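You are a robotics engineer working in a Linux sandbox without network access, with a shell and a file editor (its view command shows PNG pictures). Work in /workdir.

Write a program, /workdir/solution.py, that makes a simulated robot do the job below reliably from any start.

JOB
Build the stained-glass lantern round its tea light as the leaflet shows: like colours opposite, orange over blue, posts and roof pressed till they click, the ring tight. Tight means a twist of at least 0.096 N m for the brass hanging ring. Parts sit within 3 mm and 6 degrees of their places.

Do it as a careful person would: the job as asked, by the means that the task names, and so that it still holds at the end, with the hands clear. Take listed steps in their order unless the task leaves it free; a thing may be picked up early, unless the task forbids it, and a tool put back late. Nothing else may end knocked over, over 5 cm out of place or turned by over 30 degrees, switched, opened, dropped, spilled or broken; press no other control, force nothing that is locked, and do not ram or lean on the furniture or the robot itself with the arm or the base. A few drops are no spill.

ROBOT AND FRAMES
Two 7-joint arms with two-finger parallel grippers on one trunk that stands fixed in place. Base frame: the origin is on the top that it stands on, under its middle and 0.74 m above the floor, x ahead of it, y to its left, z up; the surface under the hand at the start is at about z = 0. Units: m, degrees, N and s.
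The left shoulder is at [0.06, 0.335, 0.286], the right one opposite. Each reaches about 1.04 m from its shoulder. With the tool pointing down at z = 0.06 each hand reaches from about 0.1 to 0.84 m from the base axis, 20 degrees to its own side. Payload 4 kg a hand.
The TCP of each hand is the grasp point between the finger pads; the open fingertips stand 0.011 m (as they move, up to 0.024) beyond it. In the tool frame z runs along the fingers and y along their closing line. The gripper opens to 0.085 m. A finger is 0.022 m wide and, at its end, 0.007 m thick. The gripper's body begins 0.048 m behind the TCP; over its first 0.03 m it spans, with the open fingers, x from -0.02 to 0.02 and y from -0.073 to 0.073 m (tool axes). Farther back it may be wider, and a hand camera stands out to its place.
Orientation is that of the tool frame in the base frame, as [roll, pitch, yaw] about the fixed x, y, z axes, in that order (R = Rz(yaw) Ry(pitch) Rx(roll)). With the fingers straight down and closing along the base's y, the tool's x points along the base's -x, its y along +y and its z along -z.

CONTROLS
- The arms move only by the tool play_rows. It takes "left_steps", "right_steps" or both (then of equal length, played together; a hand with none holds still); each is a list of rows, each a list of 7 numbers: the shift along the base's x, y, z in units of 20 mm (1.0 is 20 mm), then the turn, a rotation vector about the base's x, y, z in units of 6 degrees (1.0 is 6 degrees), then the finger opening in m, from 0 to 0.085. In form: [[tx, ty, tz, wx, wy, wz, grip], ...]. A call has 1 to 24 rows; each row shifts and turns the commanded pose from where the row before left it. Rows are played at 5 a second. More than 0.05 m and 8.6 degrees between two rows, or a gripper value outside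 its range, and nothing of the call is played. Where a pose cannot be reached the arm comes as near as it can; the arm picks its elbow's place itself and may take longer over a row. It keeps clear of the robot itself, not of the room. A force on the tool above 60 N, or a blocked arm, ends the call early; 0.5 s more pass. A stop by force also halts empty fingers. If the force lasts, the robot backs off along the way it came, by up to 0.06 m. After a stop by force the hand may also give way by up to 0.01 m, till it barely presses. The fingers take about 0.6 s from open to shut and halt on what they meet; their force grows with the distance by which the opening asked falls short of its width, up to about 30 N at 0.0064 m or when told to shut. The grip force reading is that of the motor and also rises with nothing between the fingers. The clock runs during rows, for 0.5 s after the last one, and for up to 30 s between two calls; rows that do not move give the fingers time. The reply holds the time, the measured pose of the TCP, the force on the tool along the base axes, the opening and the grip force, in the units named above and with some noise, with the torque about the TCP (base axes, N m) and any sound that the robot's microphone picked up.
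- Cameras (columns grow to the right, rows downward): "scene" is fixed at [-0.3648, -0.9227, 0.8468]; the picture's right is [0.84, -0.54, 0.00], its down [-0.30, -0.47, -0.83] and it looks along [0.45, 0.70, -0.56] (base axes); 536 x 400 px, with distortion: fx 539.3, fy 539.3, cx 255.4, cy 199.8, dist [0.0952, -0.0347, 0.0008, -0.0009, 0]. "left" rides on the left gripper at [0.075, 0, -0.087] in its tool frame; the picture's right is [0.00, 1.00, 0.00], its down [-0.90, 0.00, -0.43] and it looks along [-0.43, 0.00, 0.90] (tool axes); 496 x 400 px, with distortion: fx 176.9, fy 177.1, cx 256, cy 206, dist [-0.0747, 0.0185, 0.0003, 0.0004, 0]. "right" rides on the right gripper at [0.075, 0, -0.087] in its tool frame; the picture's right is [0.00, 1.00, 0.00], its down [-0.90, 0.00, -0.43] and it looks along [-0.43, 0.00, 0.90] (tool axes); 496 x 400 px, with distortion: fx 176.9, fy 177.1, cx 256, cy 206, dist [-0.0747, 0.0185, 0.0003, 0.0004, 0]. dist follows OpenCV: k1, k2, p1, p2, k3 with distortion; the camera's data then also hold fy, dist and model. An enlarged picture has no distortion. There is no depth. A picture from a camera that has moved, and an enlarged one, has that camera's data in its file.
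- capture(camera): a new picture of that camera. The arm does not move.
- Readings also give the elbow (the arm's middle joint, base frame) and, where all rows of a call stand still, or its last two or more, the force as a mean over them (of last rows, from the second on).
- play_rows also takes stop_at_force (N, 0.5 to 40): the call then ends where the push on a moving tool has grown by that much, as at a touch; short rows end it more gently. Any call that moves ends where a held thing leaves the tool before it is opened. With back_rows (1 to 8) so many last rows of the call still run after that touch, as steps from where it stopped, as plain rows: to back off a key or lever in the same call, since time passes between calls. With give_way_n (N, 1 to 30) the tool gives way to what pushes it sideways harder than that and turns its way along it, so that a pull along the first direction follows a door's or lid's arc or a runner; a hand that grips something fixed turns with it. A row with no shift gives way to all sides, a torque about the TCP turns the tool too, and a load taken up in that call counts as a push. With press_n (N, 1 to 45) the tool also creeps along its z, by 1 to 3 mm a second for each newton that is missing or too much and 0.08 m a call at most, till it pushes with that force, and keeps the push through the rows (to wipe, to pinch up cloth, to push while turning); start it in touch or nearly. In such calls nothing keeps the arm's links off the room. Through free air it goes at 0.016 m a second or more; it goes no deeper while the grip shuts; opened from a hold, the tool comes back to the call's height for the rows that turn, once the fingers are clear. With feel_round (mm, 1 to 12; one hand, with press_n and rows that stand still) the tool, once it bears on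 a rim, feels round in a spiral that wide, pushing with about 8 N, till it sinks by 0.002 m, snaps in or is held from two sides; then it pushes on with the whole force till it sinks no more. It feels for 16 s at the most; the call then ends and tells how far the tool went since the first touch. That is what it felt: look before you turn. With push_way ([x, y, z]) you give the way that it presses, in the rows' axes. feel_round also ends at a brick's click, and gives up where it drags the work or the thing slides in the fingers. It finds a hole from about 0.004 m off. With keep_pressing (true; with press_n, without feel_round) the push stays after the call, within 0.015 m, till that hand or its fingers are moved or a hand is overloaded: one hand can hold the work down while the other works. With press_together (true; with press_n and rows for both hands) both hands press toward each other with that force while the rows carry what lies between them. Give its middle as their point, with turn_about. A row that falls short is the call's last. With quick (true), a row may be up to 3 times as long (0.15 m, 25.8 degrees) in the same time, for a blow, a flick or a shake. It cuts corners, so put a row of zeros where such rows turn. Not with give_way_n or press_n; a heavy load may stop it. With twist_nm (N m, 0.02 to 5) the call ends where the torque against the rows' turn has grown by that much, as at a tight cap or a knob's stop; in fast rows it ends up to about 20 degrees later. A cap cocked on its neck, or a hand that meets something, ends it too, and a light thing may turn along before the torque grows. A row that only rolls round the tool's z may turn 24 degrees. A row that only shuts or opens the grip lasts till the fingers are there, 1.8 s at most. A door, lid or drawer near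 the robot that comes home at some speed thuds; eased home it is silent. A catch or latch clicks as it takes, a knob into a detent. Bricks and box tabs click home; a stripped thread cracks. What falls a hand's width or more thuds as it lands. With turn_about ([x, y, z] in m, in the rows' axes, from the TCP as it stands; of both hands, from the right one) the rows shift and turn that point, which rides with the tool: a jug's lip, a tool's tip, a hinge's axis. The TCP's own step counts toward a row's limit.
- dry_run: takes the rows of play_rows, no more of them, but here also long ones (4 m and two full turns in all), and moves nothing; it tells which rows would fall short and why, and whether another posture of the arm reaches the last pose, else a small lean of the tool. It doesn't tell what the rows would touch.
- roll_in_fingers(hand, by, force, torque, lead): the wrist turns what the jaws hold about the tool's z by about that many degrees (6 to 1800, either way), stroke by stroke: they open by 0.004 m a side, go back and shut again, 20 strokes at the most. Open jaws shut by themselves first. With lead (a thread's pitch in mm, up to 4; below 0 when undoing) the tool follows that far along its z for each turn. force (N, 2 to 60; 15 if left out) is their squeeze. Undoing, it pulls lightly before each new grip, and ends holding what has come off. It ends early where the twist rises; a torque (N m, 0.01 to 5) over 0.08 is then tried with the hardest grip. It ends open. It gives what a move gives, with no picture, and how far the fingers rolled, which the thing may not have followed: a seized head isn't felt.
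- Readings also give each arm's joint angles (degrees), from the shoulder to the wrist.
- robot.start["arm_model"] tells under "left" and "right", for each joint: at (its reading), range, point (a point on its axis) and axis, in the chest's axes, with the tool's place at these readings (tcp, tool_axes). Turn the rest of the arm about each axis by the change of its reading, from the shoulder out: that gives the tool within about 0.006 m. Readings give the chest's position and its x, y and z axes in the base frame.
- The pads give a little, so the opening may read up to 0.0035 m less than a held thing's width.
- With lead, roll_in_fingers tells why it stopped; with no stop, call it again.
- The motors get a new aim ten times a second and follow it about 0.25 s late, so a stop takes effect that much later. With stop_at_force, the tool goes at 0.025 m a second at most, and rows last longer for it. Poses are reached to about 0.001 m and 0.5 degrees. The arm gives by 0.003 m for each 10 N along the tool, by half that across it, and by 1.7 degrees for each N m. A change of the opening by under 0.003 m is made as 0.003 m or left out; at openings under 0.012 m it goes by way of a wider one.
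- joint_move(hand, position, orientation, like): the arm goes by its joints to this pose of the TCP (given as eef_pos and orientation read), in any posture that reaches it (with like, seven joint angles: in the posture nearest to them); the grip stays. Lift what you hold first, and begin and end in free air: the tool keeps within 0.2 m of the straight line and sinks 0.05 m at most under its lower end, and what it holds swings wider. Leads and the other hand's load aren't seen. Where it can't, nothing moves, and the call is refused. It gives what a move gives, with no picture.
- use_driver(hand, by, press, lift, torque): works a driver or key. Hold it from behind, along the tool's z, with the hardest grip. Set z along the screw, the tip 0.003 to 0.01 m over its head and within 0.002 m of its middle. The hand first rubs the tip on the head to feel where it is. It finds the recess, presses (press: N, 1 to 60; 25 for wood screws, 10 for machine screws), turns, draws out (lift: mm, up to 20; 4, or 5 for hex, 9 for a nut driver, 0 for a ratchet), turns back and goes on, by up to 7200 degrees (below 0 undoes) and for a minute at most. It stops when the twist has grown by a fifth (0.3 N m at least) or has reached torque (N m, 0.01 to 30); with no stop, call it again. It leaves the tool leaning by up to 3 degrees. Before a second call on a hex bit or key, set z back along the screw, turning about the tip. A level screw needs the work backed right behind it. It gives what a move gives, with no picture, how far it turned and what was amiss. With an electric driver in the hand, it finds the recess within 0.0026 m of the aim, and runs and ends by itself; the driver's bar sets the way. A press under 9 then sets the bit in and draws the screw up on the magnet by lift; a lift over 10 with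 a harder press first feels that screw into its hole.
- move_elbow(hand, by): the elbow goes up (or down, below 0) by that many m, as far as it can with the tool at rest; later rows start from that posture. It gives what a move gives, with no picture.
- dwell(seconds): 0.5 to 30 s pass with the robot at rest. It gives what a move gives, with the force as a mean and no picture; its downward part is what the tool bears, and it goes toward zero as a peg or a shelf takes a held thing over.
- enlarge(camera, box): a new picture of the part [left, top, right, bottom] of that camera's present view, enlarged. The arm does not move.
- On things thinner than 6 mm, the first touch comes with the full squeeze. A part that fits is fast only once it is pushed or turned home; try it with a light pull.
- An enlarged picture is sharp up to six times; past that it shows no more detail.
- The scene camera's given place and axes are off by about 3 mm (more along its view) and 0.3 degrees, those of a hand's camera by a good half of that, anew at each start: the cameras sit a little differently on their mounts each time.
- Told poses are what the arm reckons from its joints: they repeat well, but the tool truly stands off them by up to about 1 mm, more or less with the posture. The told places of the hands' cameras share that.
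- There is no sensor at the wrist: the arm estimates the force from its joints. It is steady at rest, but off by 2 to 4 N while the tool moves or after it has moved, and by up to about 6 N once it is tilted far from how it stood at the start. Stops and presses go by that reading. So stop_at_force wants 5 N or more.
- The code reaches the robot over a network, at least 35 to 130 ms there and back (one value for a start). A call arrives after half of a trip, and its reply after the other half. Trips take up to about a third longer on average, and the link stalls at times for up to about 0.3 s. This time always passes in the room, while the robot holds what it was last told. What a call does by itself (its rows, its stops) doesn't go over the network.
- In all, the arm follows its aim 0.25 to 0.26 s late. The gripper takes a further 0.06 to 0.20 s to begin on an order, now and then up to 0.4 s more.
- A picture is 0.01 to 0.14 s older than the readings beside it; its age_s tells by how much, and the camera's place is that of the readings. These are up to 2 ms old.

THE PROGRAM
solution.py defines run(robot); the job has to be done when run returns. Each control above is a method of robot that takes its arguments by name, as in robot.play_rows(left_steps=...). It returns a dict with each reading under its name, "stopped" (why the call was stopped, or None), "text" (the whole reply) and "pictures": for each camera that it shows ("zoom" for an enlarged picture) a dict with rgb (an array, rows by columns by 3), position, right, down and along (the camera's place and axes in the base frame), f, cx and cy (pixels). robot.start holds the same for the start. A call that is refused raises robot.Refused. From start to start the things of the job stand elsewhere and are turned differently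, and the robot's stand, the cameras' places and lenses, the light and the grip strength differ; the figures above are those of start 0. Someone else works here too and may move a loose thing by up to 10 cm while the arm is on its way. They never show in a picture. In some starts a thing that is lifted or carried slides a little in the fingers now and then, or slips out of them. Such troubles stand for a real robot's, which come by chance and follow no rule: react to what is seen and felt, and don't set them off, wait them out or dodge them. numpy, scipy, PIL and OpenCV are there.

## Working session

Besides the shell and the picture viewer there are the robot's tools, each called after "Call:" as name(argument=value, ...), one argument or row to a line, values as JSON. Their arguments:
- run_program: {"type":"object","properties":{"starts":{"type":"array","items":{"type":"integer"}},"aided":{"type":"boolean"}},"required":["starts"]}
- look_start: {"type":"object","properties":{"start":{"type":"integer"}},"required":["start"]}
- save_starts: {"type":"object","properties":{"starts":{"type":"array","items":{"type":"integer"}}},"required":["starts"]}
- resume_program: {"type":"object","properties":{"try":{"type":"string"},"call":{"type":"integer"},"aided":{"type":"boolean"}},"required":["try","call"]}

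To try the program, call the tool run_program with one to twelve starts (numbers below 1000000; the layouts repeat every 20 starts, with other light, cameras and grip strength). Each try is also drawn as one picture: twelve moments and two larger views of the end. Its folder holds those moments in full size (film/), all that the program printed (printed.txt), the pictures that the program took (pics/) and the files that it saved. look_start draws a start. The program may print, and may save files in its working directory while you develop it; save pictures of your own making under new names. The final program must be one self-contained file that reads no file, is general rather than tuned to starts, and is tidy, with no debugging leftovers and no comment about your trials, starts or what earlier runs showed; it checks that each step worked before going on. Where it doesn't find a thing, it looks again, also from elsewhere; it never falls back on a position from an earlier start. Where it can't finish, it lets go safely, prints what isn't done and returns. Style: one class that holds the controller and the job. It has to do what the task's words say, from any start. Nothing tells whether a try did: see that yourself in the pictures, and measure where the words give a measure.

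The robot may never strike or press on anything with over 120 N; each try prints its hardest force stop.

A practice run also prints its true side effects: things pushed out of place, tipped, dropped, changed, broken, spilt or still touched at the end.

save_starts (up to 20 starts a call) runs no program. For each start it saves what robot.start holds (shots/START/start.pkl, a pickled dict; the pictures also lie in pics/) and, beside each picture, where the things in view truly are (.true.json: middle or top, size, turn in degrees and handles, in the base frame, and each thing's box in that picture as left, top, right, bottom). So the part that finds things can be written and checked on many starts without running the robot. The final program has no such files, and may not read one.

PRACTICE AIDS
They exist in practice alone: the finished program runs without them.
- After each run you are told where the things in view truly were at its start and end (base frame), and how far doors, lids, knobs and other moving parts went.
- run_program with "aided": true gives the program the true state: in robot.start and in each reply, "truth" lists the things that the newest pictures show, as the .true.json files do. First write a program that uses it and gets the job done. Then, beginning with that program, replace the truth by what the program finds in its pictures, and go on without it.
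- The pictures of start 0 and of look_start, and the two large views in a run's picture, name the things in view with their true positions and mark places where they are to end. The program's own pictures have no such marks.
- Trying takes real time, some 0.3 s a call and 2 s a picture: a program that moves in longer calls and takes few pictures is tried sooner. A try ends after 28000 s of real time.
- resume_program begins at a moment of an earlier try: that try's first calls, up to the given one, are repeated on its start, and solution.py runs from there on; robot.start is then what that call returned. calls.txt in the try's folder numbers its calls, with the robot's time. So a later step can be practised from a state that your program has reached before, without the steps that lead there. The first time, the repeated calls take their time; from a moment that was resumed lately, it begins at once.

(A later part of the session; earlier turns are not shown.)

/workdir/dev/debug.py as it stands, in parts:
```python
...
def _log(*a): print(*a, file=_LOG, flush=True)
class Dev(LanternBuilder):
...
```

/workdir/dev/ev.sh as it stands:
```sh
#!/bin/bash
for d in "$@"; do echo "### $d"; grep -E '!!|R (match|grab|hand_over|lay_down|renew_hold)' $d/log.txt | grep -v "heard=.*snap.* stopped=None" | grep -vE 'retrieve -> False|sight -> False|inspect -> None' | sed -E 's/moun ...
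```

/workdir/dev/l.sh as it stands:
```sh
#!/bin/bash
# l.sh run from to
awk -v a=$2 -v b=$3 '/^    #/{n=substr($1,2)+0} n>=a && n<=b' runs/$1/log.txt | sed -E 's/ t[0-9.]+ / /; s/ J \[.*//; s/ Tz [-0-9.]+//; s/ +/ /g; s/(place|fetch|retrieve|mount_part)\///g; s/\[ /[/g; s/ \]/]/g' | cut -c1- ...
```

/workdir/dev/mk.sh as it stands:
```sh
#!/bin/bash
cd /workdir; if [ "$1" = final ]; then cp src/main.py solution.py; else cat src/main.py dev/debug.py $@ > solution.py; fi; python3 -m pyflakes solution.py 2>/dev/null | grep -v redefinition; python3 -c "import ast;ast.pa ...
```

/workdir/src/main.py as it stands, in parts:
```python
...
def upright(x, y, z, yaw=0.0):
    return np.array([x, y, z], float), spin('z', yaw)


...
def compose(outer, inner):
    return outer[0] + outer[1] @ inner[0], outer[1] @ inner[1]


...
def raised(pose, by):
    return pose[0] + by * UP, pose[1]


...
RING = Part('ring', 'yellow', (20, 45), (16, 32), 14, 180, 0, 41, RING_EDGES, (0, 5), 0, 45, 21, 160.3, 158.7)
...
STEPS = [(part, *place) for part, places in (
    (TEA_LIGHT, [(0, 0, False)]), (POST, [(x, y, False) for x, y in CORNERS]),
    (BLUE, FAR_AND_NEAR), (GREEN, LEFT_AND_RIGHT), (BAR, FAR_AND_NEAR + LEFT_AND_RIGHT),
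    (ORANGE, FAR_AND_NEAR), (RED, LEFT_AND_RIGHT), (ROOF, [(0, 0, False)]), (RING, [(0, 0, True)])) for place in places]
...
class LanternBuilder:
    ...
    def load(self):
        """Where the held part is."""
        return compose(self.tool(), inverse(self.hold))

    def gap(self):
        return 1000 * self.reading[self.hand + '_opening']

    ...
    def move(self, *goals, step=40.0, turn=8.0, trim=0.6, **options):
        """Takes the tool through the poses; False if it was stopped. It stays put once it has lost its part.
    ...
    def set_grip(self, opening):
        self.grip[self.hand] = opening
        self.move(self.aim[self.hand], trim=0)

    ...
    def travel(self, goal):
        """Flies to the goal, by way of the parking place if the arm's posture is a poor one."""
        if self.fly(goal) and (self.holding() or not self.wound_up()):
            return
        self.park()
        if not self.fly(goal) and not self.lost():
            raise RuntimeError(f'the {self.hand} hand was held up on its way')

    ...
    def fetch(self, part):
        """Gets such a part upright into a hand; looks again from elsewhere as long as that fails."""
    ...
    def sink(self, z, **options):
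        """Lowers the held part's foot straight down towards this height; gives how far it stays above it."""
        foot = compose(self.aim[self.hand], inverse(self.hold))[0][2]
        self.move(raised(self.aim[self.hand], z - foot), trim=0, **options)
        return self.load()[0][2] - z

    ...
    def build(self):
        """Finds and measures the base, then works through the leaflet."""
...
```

View /workdir/runs/038_start510/film.png

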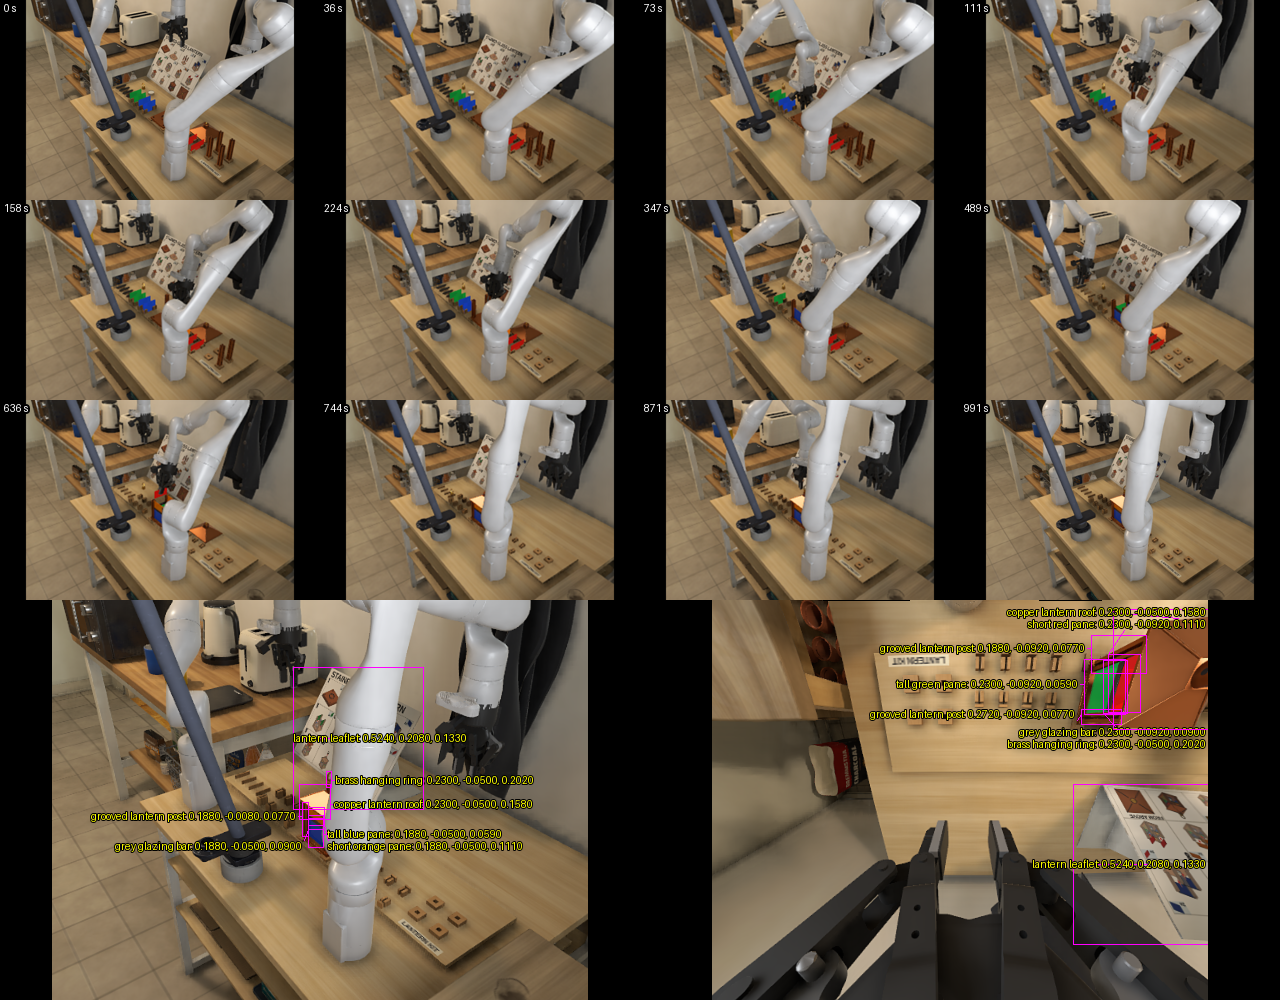

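```bash
cd /workdir; cat > dev/h5.py <<'EOF'


# ======== practice: the robot first stands the ring at an awkward place and heading, then fetches it from there
PLACES = [(278, 290, 0), (280, 320, 47), (276, 262, 133), (282, 350, 20), (285, 300, 160), (279, 275, 68), (278, 290, 0), (284, 335, 112), (283, 310, 42), (281, 300, 178), (290, 370, 70), (280, 300, 140)]
def run(robot):
    d = Dev(robot)
    del STEPS[:]
    try:
        d.build(); d.done = 18
        k = int(round(abs(robot.start['left_eef_pos'][0]) * 1e4)) % len(PLACES)
        x, y, yaw = PLACES[k]
        print('place', k, x, y, yaw)
        d.fetch(RING)
        spot = upright(x, y, d.board, yaw)
        d.travel(compose(raised(spot, 75), d.hold))
        d.sink(d.board, step=2, stop_at_force=7)
        _log(f'  !! PUT {d.load()[0]}')
        d.part = None
        d.set_grip(32); d.move(raised(d.aim[d.hand], 80), step=8)
        d.spots[RING.name] = []
        d.fetch(RING)
        print('held', d.load()[0].round(), round(d.gap(), 1), round(d.clarity, 2))
    except Exception:
        print(_tb.format_exc()[-300:])
    print('t', d.reading['t'], 'calls', d.calls)
EOF
dev/mk.sh dev/h5.py
```

```text
(no output)
```

Call:
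run_program(
  starts=[13,9,10,0,2,5,4],
)

```text
start 13: the program ran to its end; ended at 146 s after 83 calls; force stops 0; side effects: gl ring is still touched; picture: runs/039_start13/film.png
truly, at the start (base frame, m): white tea light middle [0.32, 0.2, 0.023], turned -90.0 degrees; tall blue pane middle [0.213, 0.065, 0.045], turned 0.0 degrees; grey glazing bar middle [0.213, 0.245, 0.028], turned 0.0 degrees; short orange pane middle [0.213, -0.165, 0.035], turned 0.0 degrees; tall blue pane middle [0.213, 0.11, 0.045], turned 0.0 degrees; grey glazing bar middle [0.213, 0.285, 0.028], turned 0.0 degrees; short orange pane middle [0.213, -0.21, 0.035], turned 0.0 degrees; tall green pane middle [0.213, 0.155, 0.045], turned 0.0 degrees; grey glazing bar middle [0.213, 0.325, 0.028], turned 0.0 degrees; short red pane middle [0.213, -0.255, 0.035], turned 0.0 degrees; tall green pane middle [0.213, 0.2, 0.045], turned 0.0 degrees; grey glazing bar middle [0.213, 0.365, 0.028], turned 0.0 degrees; short red pane middle [0.213, -0.3, 0.035], turned 0.0 degrees; grooved lantern post middle [0.273, -0.365, 0.073], turned -90.0 degrees; grooved lantern post middle [0.273, -0.425, 0.073], turned -90.0 degrees; grooved lantern post middle [0.217, -0.365, 0.073], turned -90.0 degrees
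truly, at the end (base frame, m): white tea light middle [0.32, 0.2, 0.023], turned -90.0 degrees; tall blue pane middle [0.213, 0.065, 0.045], turned 0.0 degrees; grey glazing bar middle [0.213, 0.245, 0.028], turned 0.0 degrees; short orange pane middle [0.213, -0.165, 0.035], turned 0.0 degrees; tall blue pane middle [0.213, 0.11, 0.045], turned 0.0 degrees; grey glazing bar middle [0.213, 0.285, 0.028], turned 0.0 degrees; short orange pane middle [0.213, -0.21, 0.035], turned 0.0 degrees; tall green pane middle [0.213, 0.155, 0.045], turned 0.0 degrees; grey glazing bar middle [0.213, 0.325, 0.028], turned 0.0 degrees; short red pane middle [0.213, -0.255, 0.035], turned 0.0 degrees; tall green pane middle [0.213, 0.2, 0.045], turned 0.0 degrees; grey glazing bar middle [0.213, 0.365, 0.028], turned 0.0 degrees; short red pane middle [0.213, -0.3, 0.035], turned 0.0 degrees; grooved lantern post middle [0.273, -0.365, 0.073], turned -90.0 degrees; grooved lantern post middle [0.273, -0.425, 0.073], turned -90.0 degrees; grooved lantern post middle [0.217, -0.365, 0.073], turned -90.0 degrees
place 0 278 290 0
held [325. 109.  42.] 20.7 0.45
t 145.8 calls 83

start 9: the program ran to its end; ended at 158 s after 84 calls; force stops 0; side effects: gl ring is still touched; picture: runs/039_start9/film.png
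truly, at the start (base frame, m): white tea light middle [0.32, 0.2, 0.023], turned -90.0 degrees; tall blue pane middle [0.213, 0.065, 0.045], turned 0.0 degrees; grey glazing bar middle [0.213, 0.245, 0.028], turned 0.0 degrees; short orange pane middle [0.213, -0.165, 0.035], turned 0.0 degrees; tall blue pane middle [0.213, 0.11, 0.045], turned 0.0 degrees; grey glazing bar middle [0.213, 0.285, 0.028], turned 0.0 degrees; short orange pane middle [0.213, -0.21, 0.035], turned 0.0 degrees; tall green pane middle [0.213, 0.155, 0.045], turned 0.0 degrees; grey glazing bar middle [0.213, 0.325, 0.028], turned 0.0 degrees; short red pane middle [0.213, -0.255, 0.035], turned 0.0 degrees; tall green pane middle [0.213, 0.2, 0.045], turned 0.0 degrees; grey glazing bar middle [0.213, 0.365, 0.028], turned 0.0 degrees; short red pane middle [0.213, -0.3, 0.035], turned 0.0 degrees; grooved lantern post middle [0.273, -0.365, 0.073], turned -90.0 degrees; grooved lantern post middle [0.273, -0.425, 0.073], turned -90.0 degrees; grooved lantern post middle [0.217, -0.365, 0.073], turned -90.0 degrees
truly, at the end (base frame, m): white tea light middle [0.32, 0.2, 0.023], turned -90.0 degrees; tall blue pane middle [0.213, 0.065, 0.045], turned 0.0 degrees; grey glazing bar middle [0.213, 0.245, 0.028], turned 0.0 degrees; short orange pane middle [0.213, -0.165, 0.035], turned 0.0 degrees; tall blue pane middle [0.213, 0.11, 0.045], turned 0.0 degrees; grey glazing bar middle [0.213, 0.285, 0.028], turned 0.0 degrees; short orange pane middle [0.213, -0.21, 0.035], turned 0.0 degrees; tall green pane middle [0.213, 0.155, 0.045], turned 0.0 degrees; grey glazing bar middle [0.213, 0.325, 0.028], turned 0.0 degrees; short red pane middle [0.213, -0.255, 0.035], turned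 0.0 degrees; tall green pane middle [0.213, 0.2, 0.045], turned 0.0 degrees; grey glazing bar middle [0.213, 0.365, 0.028], turned 0.0 degrees; short red pane middle [0.213, -0.3, 0.035], turned 0.0 degrees; grooved lantern post middle [0.273, -0.365, 0.073], turned -90.0 degrees; grooved lantern post middle [0.273, -0.425, 0.073], turned -90.0 degrees; grooved lantern post middle [0.217, -0.365, 0.073], turned -90.0 degrees
place 1 280 320 47
held [325.  98.  41.] 20.7 0.45
t 157.6 calls 84

start 10: the program ran to its end; ended at 202 s after 106 calls; force stops 0; side effects: gl ring is still touched; picture: runs/039_start10/film.png
truly, at the start (base frame, m): white tea light middle [0.32, 0.2, 0.023], turned -90.0 degrees; tall blue pane middle [0.213, 0.065, 0.045], turned 0.0 degrees; grey glazing bar middle [0.213, 0.245, 0.028], turned 0.0 degrees; short orange pane middle [0.213, -0.165, 0.035], turned 0.0 degrees; tall blue pane middle [0.213, 0.11, 0.045], turned 0.0 degrees; grey glazing bar middle [0.213, 0.285, 0.028], turned 0.0 degrees; short orange pane middle [0.213, -0.21, 0.035], turned 0.0 degrees; tall green pane middle [0.213, 0.155, 0.045], turned 0.0 degrees; grey glazing bar middle [0.213, 0.325, 0.028], turned 0.0 degrees; short red pane middle [0.213, -0.255, 0.035], turned 0.0 degrees; tall green pane middle [0.213, 0.2, 0.045], turned 0.0 degrees; grey glazing bar middle [0.213, 0.365, 0.028], turned 0.0 degrees; short red pane middle [0.213, -0.3, 0.035], turned 0.0 degrees; grooved lantern post middle [0.273, -0.365, 0.073], turned -90.0 degrees; grooved lantern post middle [0.273, -0.425, 0.073], turned -90.0 degrees; grooved lantern post middle [0.217, -0.365, 0.073], turned -90.0 degrees
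truly, at the end (base frame, m): white tea light middle [0.32, 0.2, 0.023], turned -90.0 degrees; tall blue pane middle [0.213, 0.065, 0.045], turned 0.0 degrees; grey glazing bar middle [0.213, 0.245, 0.028], turned 0.0 degrees; short orange pane middle [0.213, -0.165, 0.035], turned 0.0 degrees; tall blue pane middle [0.213, 0.11, 0.045], turned 0.0 degrees; grey glazing bar middle [0.213, 0.285, 0.028], turned 0.0 degrees; short orange pane middle [0.213, -0.21, 0.035], turned 0.0 degrees; tall green pane middle [0.213, 0.155, 0.045], turned 0.0 degrees; grey glazing bar middle [0.213, 0.325, 0.028], turned 0.0 degrees; short red pane middle [0.213, -0.255, 0.035], turned 0.0 degrees; tall green pane middle [0.213, 0.2, 0.045], turned 0.0 degrees; grey glazing bar middle [0.213, 0.365, 0.028], turned 0.0 degrees; short red pane middle [0.213, -0.3, 0.035], turned 0.0 degrees; grooved lantern post middle [0.273, -0.365, 0.073], turned -90.0 degrees; grooved lantern post middle [0.273, -0.425, 0.073], turned -90.0 degrees; grooved lantern post middle [0.217, -0.365, 0.073], turned -90.0 degrees
place 2 276 262 133
held [326. 110.  43.] 20.7 0.49
t 202.3 calls 106

start 0: the program ran to its end; ended at 148 s after 84 calls; force stops 0; side effects: gl ring is still touched; picture: runs/039_start0/film.png
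truly, at the start (base frame, m): white tea light middle [0.32, 0.2, 0.023], turned -90.0 degrees; tall blue pane middle [0.213, 0.065, 0.045], turned 0.0 degrees; grey glazing bar middle [0.213, 0.245, 0.028], turned 0.0 degrees; short orange pane middle [0.213, -0.165, 0.035], turned 0.0 degrees; tall blue pane middle [0.213, 0.11, 0.045], turned 0.0 degrees; grey glazing bar middle [0.213, 0.285, 0.028], turned 0.0 degrees; short orange pane middle [0.213, -0.21, 0.035], turned 0.0 degrees; tall green pane middle [0.213, 0.155, 0.045], turned 0.0 degrees; grey glazing bar middle [0.213, 0.325, 0.028], turned 0.0 degrees; short red pane middle [0.213, -0.255, 0.035], turned 0.0 degrees; tall green pane middle [0.213, 0.2, 0.045], turned 0.0 degrees; grey glazing bar middle [0.213, 0.365, 0.028], turned 0.0 degrees; short red pane middle [0.213, -0.3, 0.035], turned 0.0 degrees; grooved lantern post middle [0.273, -0.365, 0.073], turned -90.0 degrees; grooved lantern post middle [0.273, -0.425, 0.073], turned -90.0 degrees; grooved lantern post middle [0.217, -0.365, 0.073], turned -90.0 degrees
truly, at the end (base frame, m): white tea light middle [0.32, 0.2, 0.023], turned -90.0 degrees; tall blue pane middle [0.213, 0.065, 0.045], turned 0.0 degrees; grey glazing bar middle [0.213, 0.245, 0.028], turned 0.0 degrees; short orange pane middle [0.213, -0.165, 0.035], turned 0.0 degrees; tall blue pane middle [0.213, 0.11, 0.045], turned 0.0 degrees; grey glazing bar middle [0.213, 0.285, 0.028], turned 0.0 degrees; short orange pane middle [0.213, -0.21, 0.035], turned 0.0 degrees; tall green pane middle [0.213, 0.155, 0.045], turned 0.0 degrees; grey glazing bar middle [0.213, 0.325, 0.028], turned 0.0 degrees; short red pane middle [0.213, -0.255, 0.035], turned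 0.0 degrees; tall green pane middle [0.213, 0.2, 0.045], turned 0.0 degrees; grey glazing bar middle [0.213, 0.365, 0.028], turned 0.0 degrees; short red pane middle [0.213, -0.3, 0.035], turned 0.0 degrees; grooved lantern post middle [0.273, -0.365, 0.073], turned -90.0 degrees; grooved lantern post middle [0.273, -0.425, 0.073], turned -90.0 degrees; grooved lantern post middle [0.217, -0.365, 0.073], turned -90.0 degrees
place 3 282 350 20
held [326. 100.  42.] 20.9 0.48
t 148.2 calls 84

start 2: the program ran to its end; ended at 153 s after 85 calls; force stops 0; side effects: gl ring is still touched; picture: runs/039_start2/film.png
truly, at the start (base frame, m): white tea light middle [0.32, 0.2, 0.023], turned -90.0 degrees; tall blue pane middle [0.213, 0.065, 0.045], turned 0.0 degrees; grey glazing bar middle [0.213, 0.245, 0.028], turned 0.0 degrees; short orange pane middle [0.213, -0.165, 0.035], turned 0.0 degrees; tall blue pane middle [0.213, 0.11, 0.045], turned 0.0 degrees; grey glazing bar middle [0.213, 0.285, 0.028], turned 0.0 degrees; short orange pane middle [0.213, -0.21, 0.035], turned 0.0 degrees; tall green pane middle [0.213, 0.155, 0.045], turned 0.0 degrees; grey glazing bar middle [0.213, 0.325, 0.028], turned 0.0 degrees; short red pane middle [0.213, -0.255, 0.035], turned 0.0 degrees; tall green pane middle [0.213, 0.2, 0.045], turned 0.0 degrees; grey glazing bar middle [0.213, 0.365, 0.028], turned 0.0 degrees; short red pane middle [0.213, -0.3, 0.035], turned 0.0 degrees; grooved lantern post middle [0.273, -0.365, 0.073], turned -90.0 degrees; grooved lantern post middle [0.273, -0.425, 0.073], turned -90.0 degrees; grooved lantern post middle [0.217, -0.365, 0.073], turned -90.0 degrees
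truly, at the end (base frame, m): white tea light middle [0.32, 0.2, 0.023], turned -90.0 degrees; tall blue pane middle [0.213, 0.065, 0.045], turned 0.0 degrees; grey glazing bar middle [0.213, 0.245, 0.028], turned 0.0 degrees; short orange pane middle [0.213, -0.165, 0.035], turned 0.0 degrees; tall blue pane middle [0.213, 0.11, 0.045], turned 0.0 degrees; grey glazing bar middle [0.213, 0.285, 0.028], turned 0.0 degrees; short orange pane middle [0.213, -0.21, 0.035], turned 0.0 degrees; tall green pane middle [0.213, 0.155, 0.045], turned 0.0 degrees; grey glazing bar middle [0.213, 0.325, 0.028], turned 0.0 degrees; short red pane middle [0.213, -0.255, 0.035], turned 0.0 degrees; tall green pane middle [0.213, 0.2, 0.045], turned 0.0 degrees; grey glazing bar middle [0.213, 0.365, 0.028], turned 0.0 degrees; short red pane middle [0.213, -0.3, 0.035], turned 0.0 degrees; grooved lantern post middle [0.273, -0.365, 0.073], turned -90.0 degrees; grooved lantern post middle [0.273, -0.425, 0.073], turned -90.0 degrees; grooved lantern post middle [0.217, -0.365, 0.073], turned -90.0 degrees
place 4 285 300 160
held [332. 100.  43.] 20.8 0.49
t 153.1 calls 85

start 5: the program ran to its end; ended at 148 s after 83 calls; force stops 0; side effects: gl ring is still touched; picture: runs/039_start5/film.png
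truly, at the start (base frame, m): white tea light middle [0.32, 0.2, 0.023], turned -90.0 degrees; tall blue pane middle [0.213, 0.065, 0.045], turned 0.0 degrees; grey glazing bar middle [0.213, 0.245, 0.028], turned 0.0 degrees; short orange pane middle [0.213, -0.165, 0.035], turned 0.0 degrees; tall blue pane middle [0.213, 0.11, 0.045], turned 0.0 degrees; grey glazing bar middle [0.213, 0.285, 0.028], turned 0.0 degrees; short orange pane middle [0.213, -0.21, 0.035], turned 0.0 degrees; tall green pane middle [0.213, 0.155, 0.045], turned 0.0 degrees; grey glazing bar middle [0.213, 0.325, 0.028], turned 0.0 degrees; short red pane middle [0.213, -0.255, 0.035], turned 0.0 degrees; tall green pane middle [0.213, 0.2, 0.045], turned 0.0 degrees; grey glazing bar middle [0.213, 0.365, 0.028], turned 0.0 degrees; short red pane middle [0.213, -0.3, 0.035], turned 0.0 degrees; grooved lantern post middle [0.273, -0.365, 0.073], turned -90.0 degrees; grooved lantern post middle [0.273, -0.425, 0.073], turned -90.0 degrees; grooved lantern post middle [0.217, -0.365, 0.073], turned -90.0 degrees
truly, at the end (base frame, m): white tea light middle [0.32, 0.2, 0.023], turned -90.0 degrees; tall blue pane middle [0.213, 0.065, 0.045], turned 0.0 degrees; grey glazing bar middle [0.213, 0.245, 0.028], turned 0.0 degrees; short orange pane middle [0.213, -0.165, 0.035], turned 0.0 degrees; tall blue pane middle [0.213, 0.11, 0.045], turned 0.0 degrees; grey glazing bar middle [0.213, 0.285, 0.028], turned 0.0 degrees; short orange pane middle [0.213, -0.21, 0.035], turned 0.0 degrees; tall green pane middle [0.213, 0.155, 0.045], turned 0.0 degrees; grey glazing bar middle [0.213, 0.325, 0.028], turned 0.0 degrees; short red pane middle [0.213, -0.255, 0.035], turned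 0.0 degrees; tall green pane middle [0.213, 0.2, 0.045], turned 0.0 degrees; grey glazing bar middle [0.213, 0.365, 0.028], turned 0.0 degrees; short red pane middle [0.213, -0.3, 0.035], turned 0.0 degrees; grooved lantern post middle [0.273, -0.365, 0.073], turned -90.0 degrees; grooved lantern post middle [0.273, -0.425, 0.073], turned -90.0 degrees; grooved lantern post middle [0.217, -0.365, 0.073], turned -90.0 degrees
place 7 284 335 112
held [332.  99.  42.] 20.7 0.49
t 148.1 calls 83

start 4: the program ran to its end; ended at 156 s after 85 calls; force stops 0; side effects: gl ring is still touched; picture: runs/039_start4/film.png
truly, at the start (base frame, m): white tea light middle [0.32, 0.2, 0.023], turned -90.0 degrees; tall blue pane middle [0.213, 0.065, 0.045], turned 0.0 degrees; grey glazing bar middle [0.213, 0.245, 0.028], turned 0.0 degrees; short orange pane middle [0.213, -0.165, 0.035], turned 0.0 degrees; tall blue pane middle [0.213, 0.11, 0.045], turned 0.0 degrees; grey glazing bar middle [0.213, 0.285, 0.028], turned 0.0 degrees; short orange pane middle [0.213, -0.21, 0.035], turned 0.0 degrees; tall green pane middle [0.213, 0.155, 0.045], turned 0.0 degrees; grey glazing bar middle [0.213, 0.325, 0.028], turned 0.0 degrees; short red pane middle [0.213, -0.255, 0.035], turned 0.0 degrees; tall green pane middle [0.213, 0.2, 0.045], turned 0.0 degrees; grey glazing bar middle [0.213, 0.365, 0.028], turned 0.0 degrees; short red pane middle [0.213, -0.3, 0.035], turned 0.0 degrees; grooved lantern post middle [0.273, -0.365, 0.073], turned -90.0 degrees; grooved lantern post middle [0.273, -0.425, 0.073], turned -90.0 degrees; grooved lantern post middle [0.217, -0.365, 0.073], turned -90.0 degrees
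truly, at the end (base frame, m): white tea light middle [0.32, 0.2, 0.023], turned -90.0 degrees; tall blue pane middle [0.213, 0.065, 0.045], turned 0.0 degrees; grey glazing bar middle [0.213, 0.245, 0.028], turned 0.0 degrees; short orange pane middle [0.213, -0.165, 0.035], turned 0.0 degrees; tall blue pane middle [0.213, 0.11, 0.045], turned 0.0 degrees; grey glazing bar middle [0.213, 0.285, 0.028], turned 0.0 degrees; short orange pane middle [0.213, -0.21, 0.035], turned 0.0 degrees; tall green pane middle [0.213, 0.155, 0.045], turned 0.0 degrees; grey glazing bar middle [0.213, 0.325, 0.028], turned 0.0 degrees; short red pane middle [0.213, -0.255, 0.035], turned 0.0 degrees; tall green pane middle [0.213, 0.2, 0.045], turned 0.0 degrees; grey glazing bar middle [0.213, 0.365, 0.028], turned 0.0 degrees; short red pane middle [0.213, -0.3, 0.035], turned 0.0 degrees; grooved lantern post middle [0.273, -0.365, 0.073], turned -90.0 degrees; grooved lantern post middle [0.273, -0.425, 0.073], turned -90.0 degrees; grooved lantern post middle [0.217, -0.365, 0.073], turned -90.0 degrees
place 9 281 300 178
held [326. 100.  42.] 20.6 0.47
t 156.0 calls 85
```

```bash
cd /workdir; dev/ev.sh runs/039*; for s in 13 9 0 2 5 4; do grep -E 'shift_clear/close_on/set_grip' runs/039_start$s/log.txt | sed -E 's/ J \[.*//' | cut -c1-140; done; W=140 dev/l.sh 039_start10 48 106 | grep -v -E 'survey|park' | head -70
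```

```text
### runs/039_start0
 !! PUT [282.9 351.15 14.6 ]
### runs/039_start10
 !! PUT [275.69 262.41 14.9 ]
 !! #66 t122.8 step 18 fetch/shift_clear/travel clicks=0 stopped=stopped in row 4 (left hand): the held thing left the tool
### runs/039_start13
 !! PUT [279.72 289.67 14.8 ]
### runs/039_start2
 !! PUT [285.38 299.18 14.9 ]
### runs/039_start4
 !! PUT [281.78 299.8 14.8 ]
### runs/039_start5
 !! PUT [284.68 335.22 14.8 ]
### runs/039_start9
 !! PUT [281.76 320.11 14.6 ]
    #63 t111.0 shift_clear/close_on/set_grip l n1 tcp [285.5 290.   58.2]  F[-0.5, 0.0, -1.2] Tz -0.03 op 4.4
    #64 t119.7 shift_clear/close_on/set_grip l n1 tcp [286.4 315.2  57.4]  F[-0.9, 0.4, 1.4] Tz -0.07 op 30.4
    #64 t112.5 shift_clear/close_on/set_grip l n1 tcp [288.5 352.7  58.4]  F[-1.9, 0.3, -0.3] Tz -0.13 op 4.4
    #65 t116.6 shift_clear/close_on/set_grip l n1 tcp [289.4 297.2  57.7]  F[0.2, -0.3, 0.1] Tz -0.14 op 4.4
    #63 t112.2 shift_clear/close_on/set_grip l n1 tcp [290.7 338.8  58.2]  F[-2.7, 3.6, 1.8] Tz 0.28 op 30.4
    #65 t119.5 shift_clear/close_on/set_grip l n1 tcp [288.  300.1  57.3]  F[-0.5, -1.7, 1.4] Tz -0.03 op 3.8
 #48 l n1 tcp [275.5 262.6 44.3] F[-1.1, -1.0, 1.0] op 32.0
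 #49 l n10 tcp [275.5 262.1 124.5] F[-1.3, -1.7, -0.5] op 32.0
 #57 find/inspect/travel l n15 tcp [273.3 263. 181.9] F[0.0, -1.9, 0.5] op 44.9
 M p016_18_inspect q=0.41 at [275.61 261.75 15.1] yaw 131.8 change [-1.27 -2.46 0. 0. 0. 41.72]
 #59 find/inspect l n19 tcp [274.3 261.2 94.7] F[-1.8, -1.1, 1.1] op 44.9
 M p017_18_inspect q=0.48 at [274.24 263.62 15.1] yaw -47.9 change [-2.31 0.22 0. 0. 0. 0.29]
 #61 shift_clear/travel l n13 tcp [278.6 267.2 93.7] F[0.5, -1.6, 0.6] op 44.9
 #62 shift_clear/close_on l n1 tcp [278.3 267. 93.5] F[0.7, -2.1, 1.0] op 44.9
 #63 shift_clear/close_on l n7 tcp [277.7 268.4 61.6] F[-1.5, -2.7, 1.9] op 44.9
 #64 shift_clear/close_on l n1 tcp [278.5 267.5 58.6] F[-1.3, -2.2, 1.7] op 44.9
 #65 shift_clear/close_on/set_grip l n1 tcp [278.5 267.5 58.7] F[-1.1, -2.3, 2.1] op 30.3
 R clear_spot [326. 110. 15.1]
 #66 shift_clear/travel l n15 tcp [279.2 268. 174.5] F[-0.3, -0.8, 0.1] op 0.0
 !! #66 step 18 shift_clear/travel heard=None clicks=0 stopped=stopped in row 4 (left hand): the held thing left the tool; the commanded pos
 #68 shift_clear/travel l n12 tcp [330.6 114.8 80.3] F[0.6, -2.1, 0.9] op 0.0
 #69 shift_clear l n12 tcp [330.8 114.4 58.1] F[0.0, -1.6, 1.0] op 0.0
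 #70 shift_clear/let_go/set_grip l n1 tcp [330.8 114.4 58.1] F[-0.1, -1.5, 1.0] op 44.9
 #71 shift_clear/let_go l n5 tcp [330.9 114.2 91.4] F[0.1, -1.4, 0.1] op 44.9
 #78 find/inspect/travel l n15 tcp [276.4 263.1 182.7] F[-0.8, -1.0, -0.3] op 44.9
 M p020_18_inspect q=0.40 at [277.73 261.92 15.1] yaw 134.4 change [-1.09 -1.2 0. 0. 0. 44.27]
 #80 find/inspect l n19 tcp [278.2 260.9 94.6] F[-1.6, -2.2, -0.3] op 44.9
 M p021_18_inspect q=0.49 at [277.04 262.55 15.1] yaw -47.2 change [-0.94 -0.05 0. 0. 0. -1.55]
 #82 shift_clear/travel l n13 tcp [282.1 267.3 93.1] F[-1.9, -1.0, -0.9] op 44.9
 #83 shift_clear/close_on l n1 tcp [281.2 267.1 92.9] F[-1.3, -0.9, -0.4] op 44.9
 #84 shift_clear/close_on l n7 tcp [281.1 266.8 60.9] F[0.0, -1.6, 1.0] op 44.9
 #85 shift_clear/close_on l n1 tcp [281.4 266.6 57.9] F[0.2, -1.5, 1.5] op 44.9
 #86 shift_clear/close_on/set_grip l n1 tcp [281.5 266.2 58.4] F[0.3, -1.1, 1.0] op 30.3
 R clear_spot [326. 110. 15.1]
 #87 shift_clear/travel l n15 tcp [330.2 114.2 80.6] F[-0.4, -1.9, 0.5] op 30.3
 #88 shift_clear l n12 tcp [330.3 114.1 58.5] F[0.1, -1.0, 2.2] op 30.3
 #89 shift_clear/let_go/set_grip l n1 tcp [330.2 114.1 57.4] F[-0.4, -1.0, -0.2] op 44.9
 #90 shift_clear/let_go l n5 tcp [330.5 114.2 89.9] F[-0.8, -1.5, -0.6] op 44.9
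 #97 find/inspect/travel l n15 tcp [324.8 110. 181.4] F[-1.3, -0.7, -0.3] op 44.9
 M p024_18_inspect q=0.38 at [326.09 110. 15.1] yaw 133.7 change [-0.07 -1.09 0. 0. 0. 40.35]
 #99 find/inspect l n19 tcp [326.8 110.3 95.7] F[-0.6, -0.8, 0.7] op 44.9
 M p025_18_inspect q=0.55 at [325.67 110.76 15.1] yaw -47.3 change [-0.84 0.22 0. 0. 0. -1.01]
 #101 pick/close_on l n1 tcp [326.3 110.6 94.6] F[-1.1, -0.5, 0.9] op 44.9
 #102 pick/close_on l n10 tcp [326.1 110.8 46.6] F[-1.2, -2.3, 0.8] op 44.9
 #103 pick/close_on l n1 tcp [326.2 110.8 44.8] F[-1.1, -2.1, 1.0] op 44.9
 #104 pick/close_on/set_grip l n1 tcp [325.9 110.9 43.7] F[-1.3, -2.2, 0.4] op 20.7
 M p026_18_check_hold q=0.49 at [326.36 110.54 15.1] yaw -47.4 change [0.63 0.05 0. 0. 0. 0.]
 #106 pick/take_up l n6 tcp [325.7 110.7 71.7] foot [326.2 110.3 43.1] rot [0.05 -0.14 -47.4] F[-1.2, -0.9, -0.3] op 20.7
 R fetch -> None #106 t 202.3
```

```bash
cd /workdir; dev/mk.sh final; awk 'length>120{print FILENAME": "FNR}' solution.py; python3 - <<'EOF'
import ast, re
src = open('solution.py').read(); t = ast.parse(src)
names = [n.name for n in ast.walk(t) if isinstance(n, (ast.FunctionDef, ast.ClassDef))]
for n in t.body:
    if isinstance(n, ast.Assign):
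        names += [x.id for tg in n.targets for x in ast.walk(tg) if isinstance(x, ast.Name)]
    if isinstance(n, (ast.Import, ast.ImportFrom)):
        names += [a.asname or a.name for a in n.names]
print('used once:', [n for n in names if len(re.findall(r'\b' + n + r'\b', src)) < 2])
print('suspicious:', re.findall(r'.*(?:open\(|pickle|truth|imwrite|trial\b|debug|TODO).*', src))
EOF
md5sum solution.py; cp src/main.py src/main_v13.py; wc -l solution.py
```

```text
used once: ['__init__']
suspicious: ['        trial = moved(pose, np.eye(6)[turning] * angle)', '        middles, normals, _ = drawn(view, edges, trial)', "        pixels = middles + np.einsum('nkw,gw->gnk', rates(view, edges, trial, slides), shifts)", '            best = (score.max(), moved(trial, shifts[score.argmax()] @ np.eye(6)[slides]))', '    def catch_open(self):', '            return not self.catch_open()', '            if self.catch_open():', '            if not self.holding() or part is ROOF and self.catch_open():', '        if self.catch_open():']
30e7ebc80881272e0e92abdd0d37dcaa  solution.py
1344 solution.py
```

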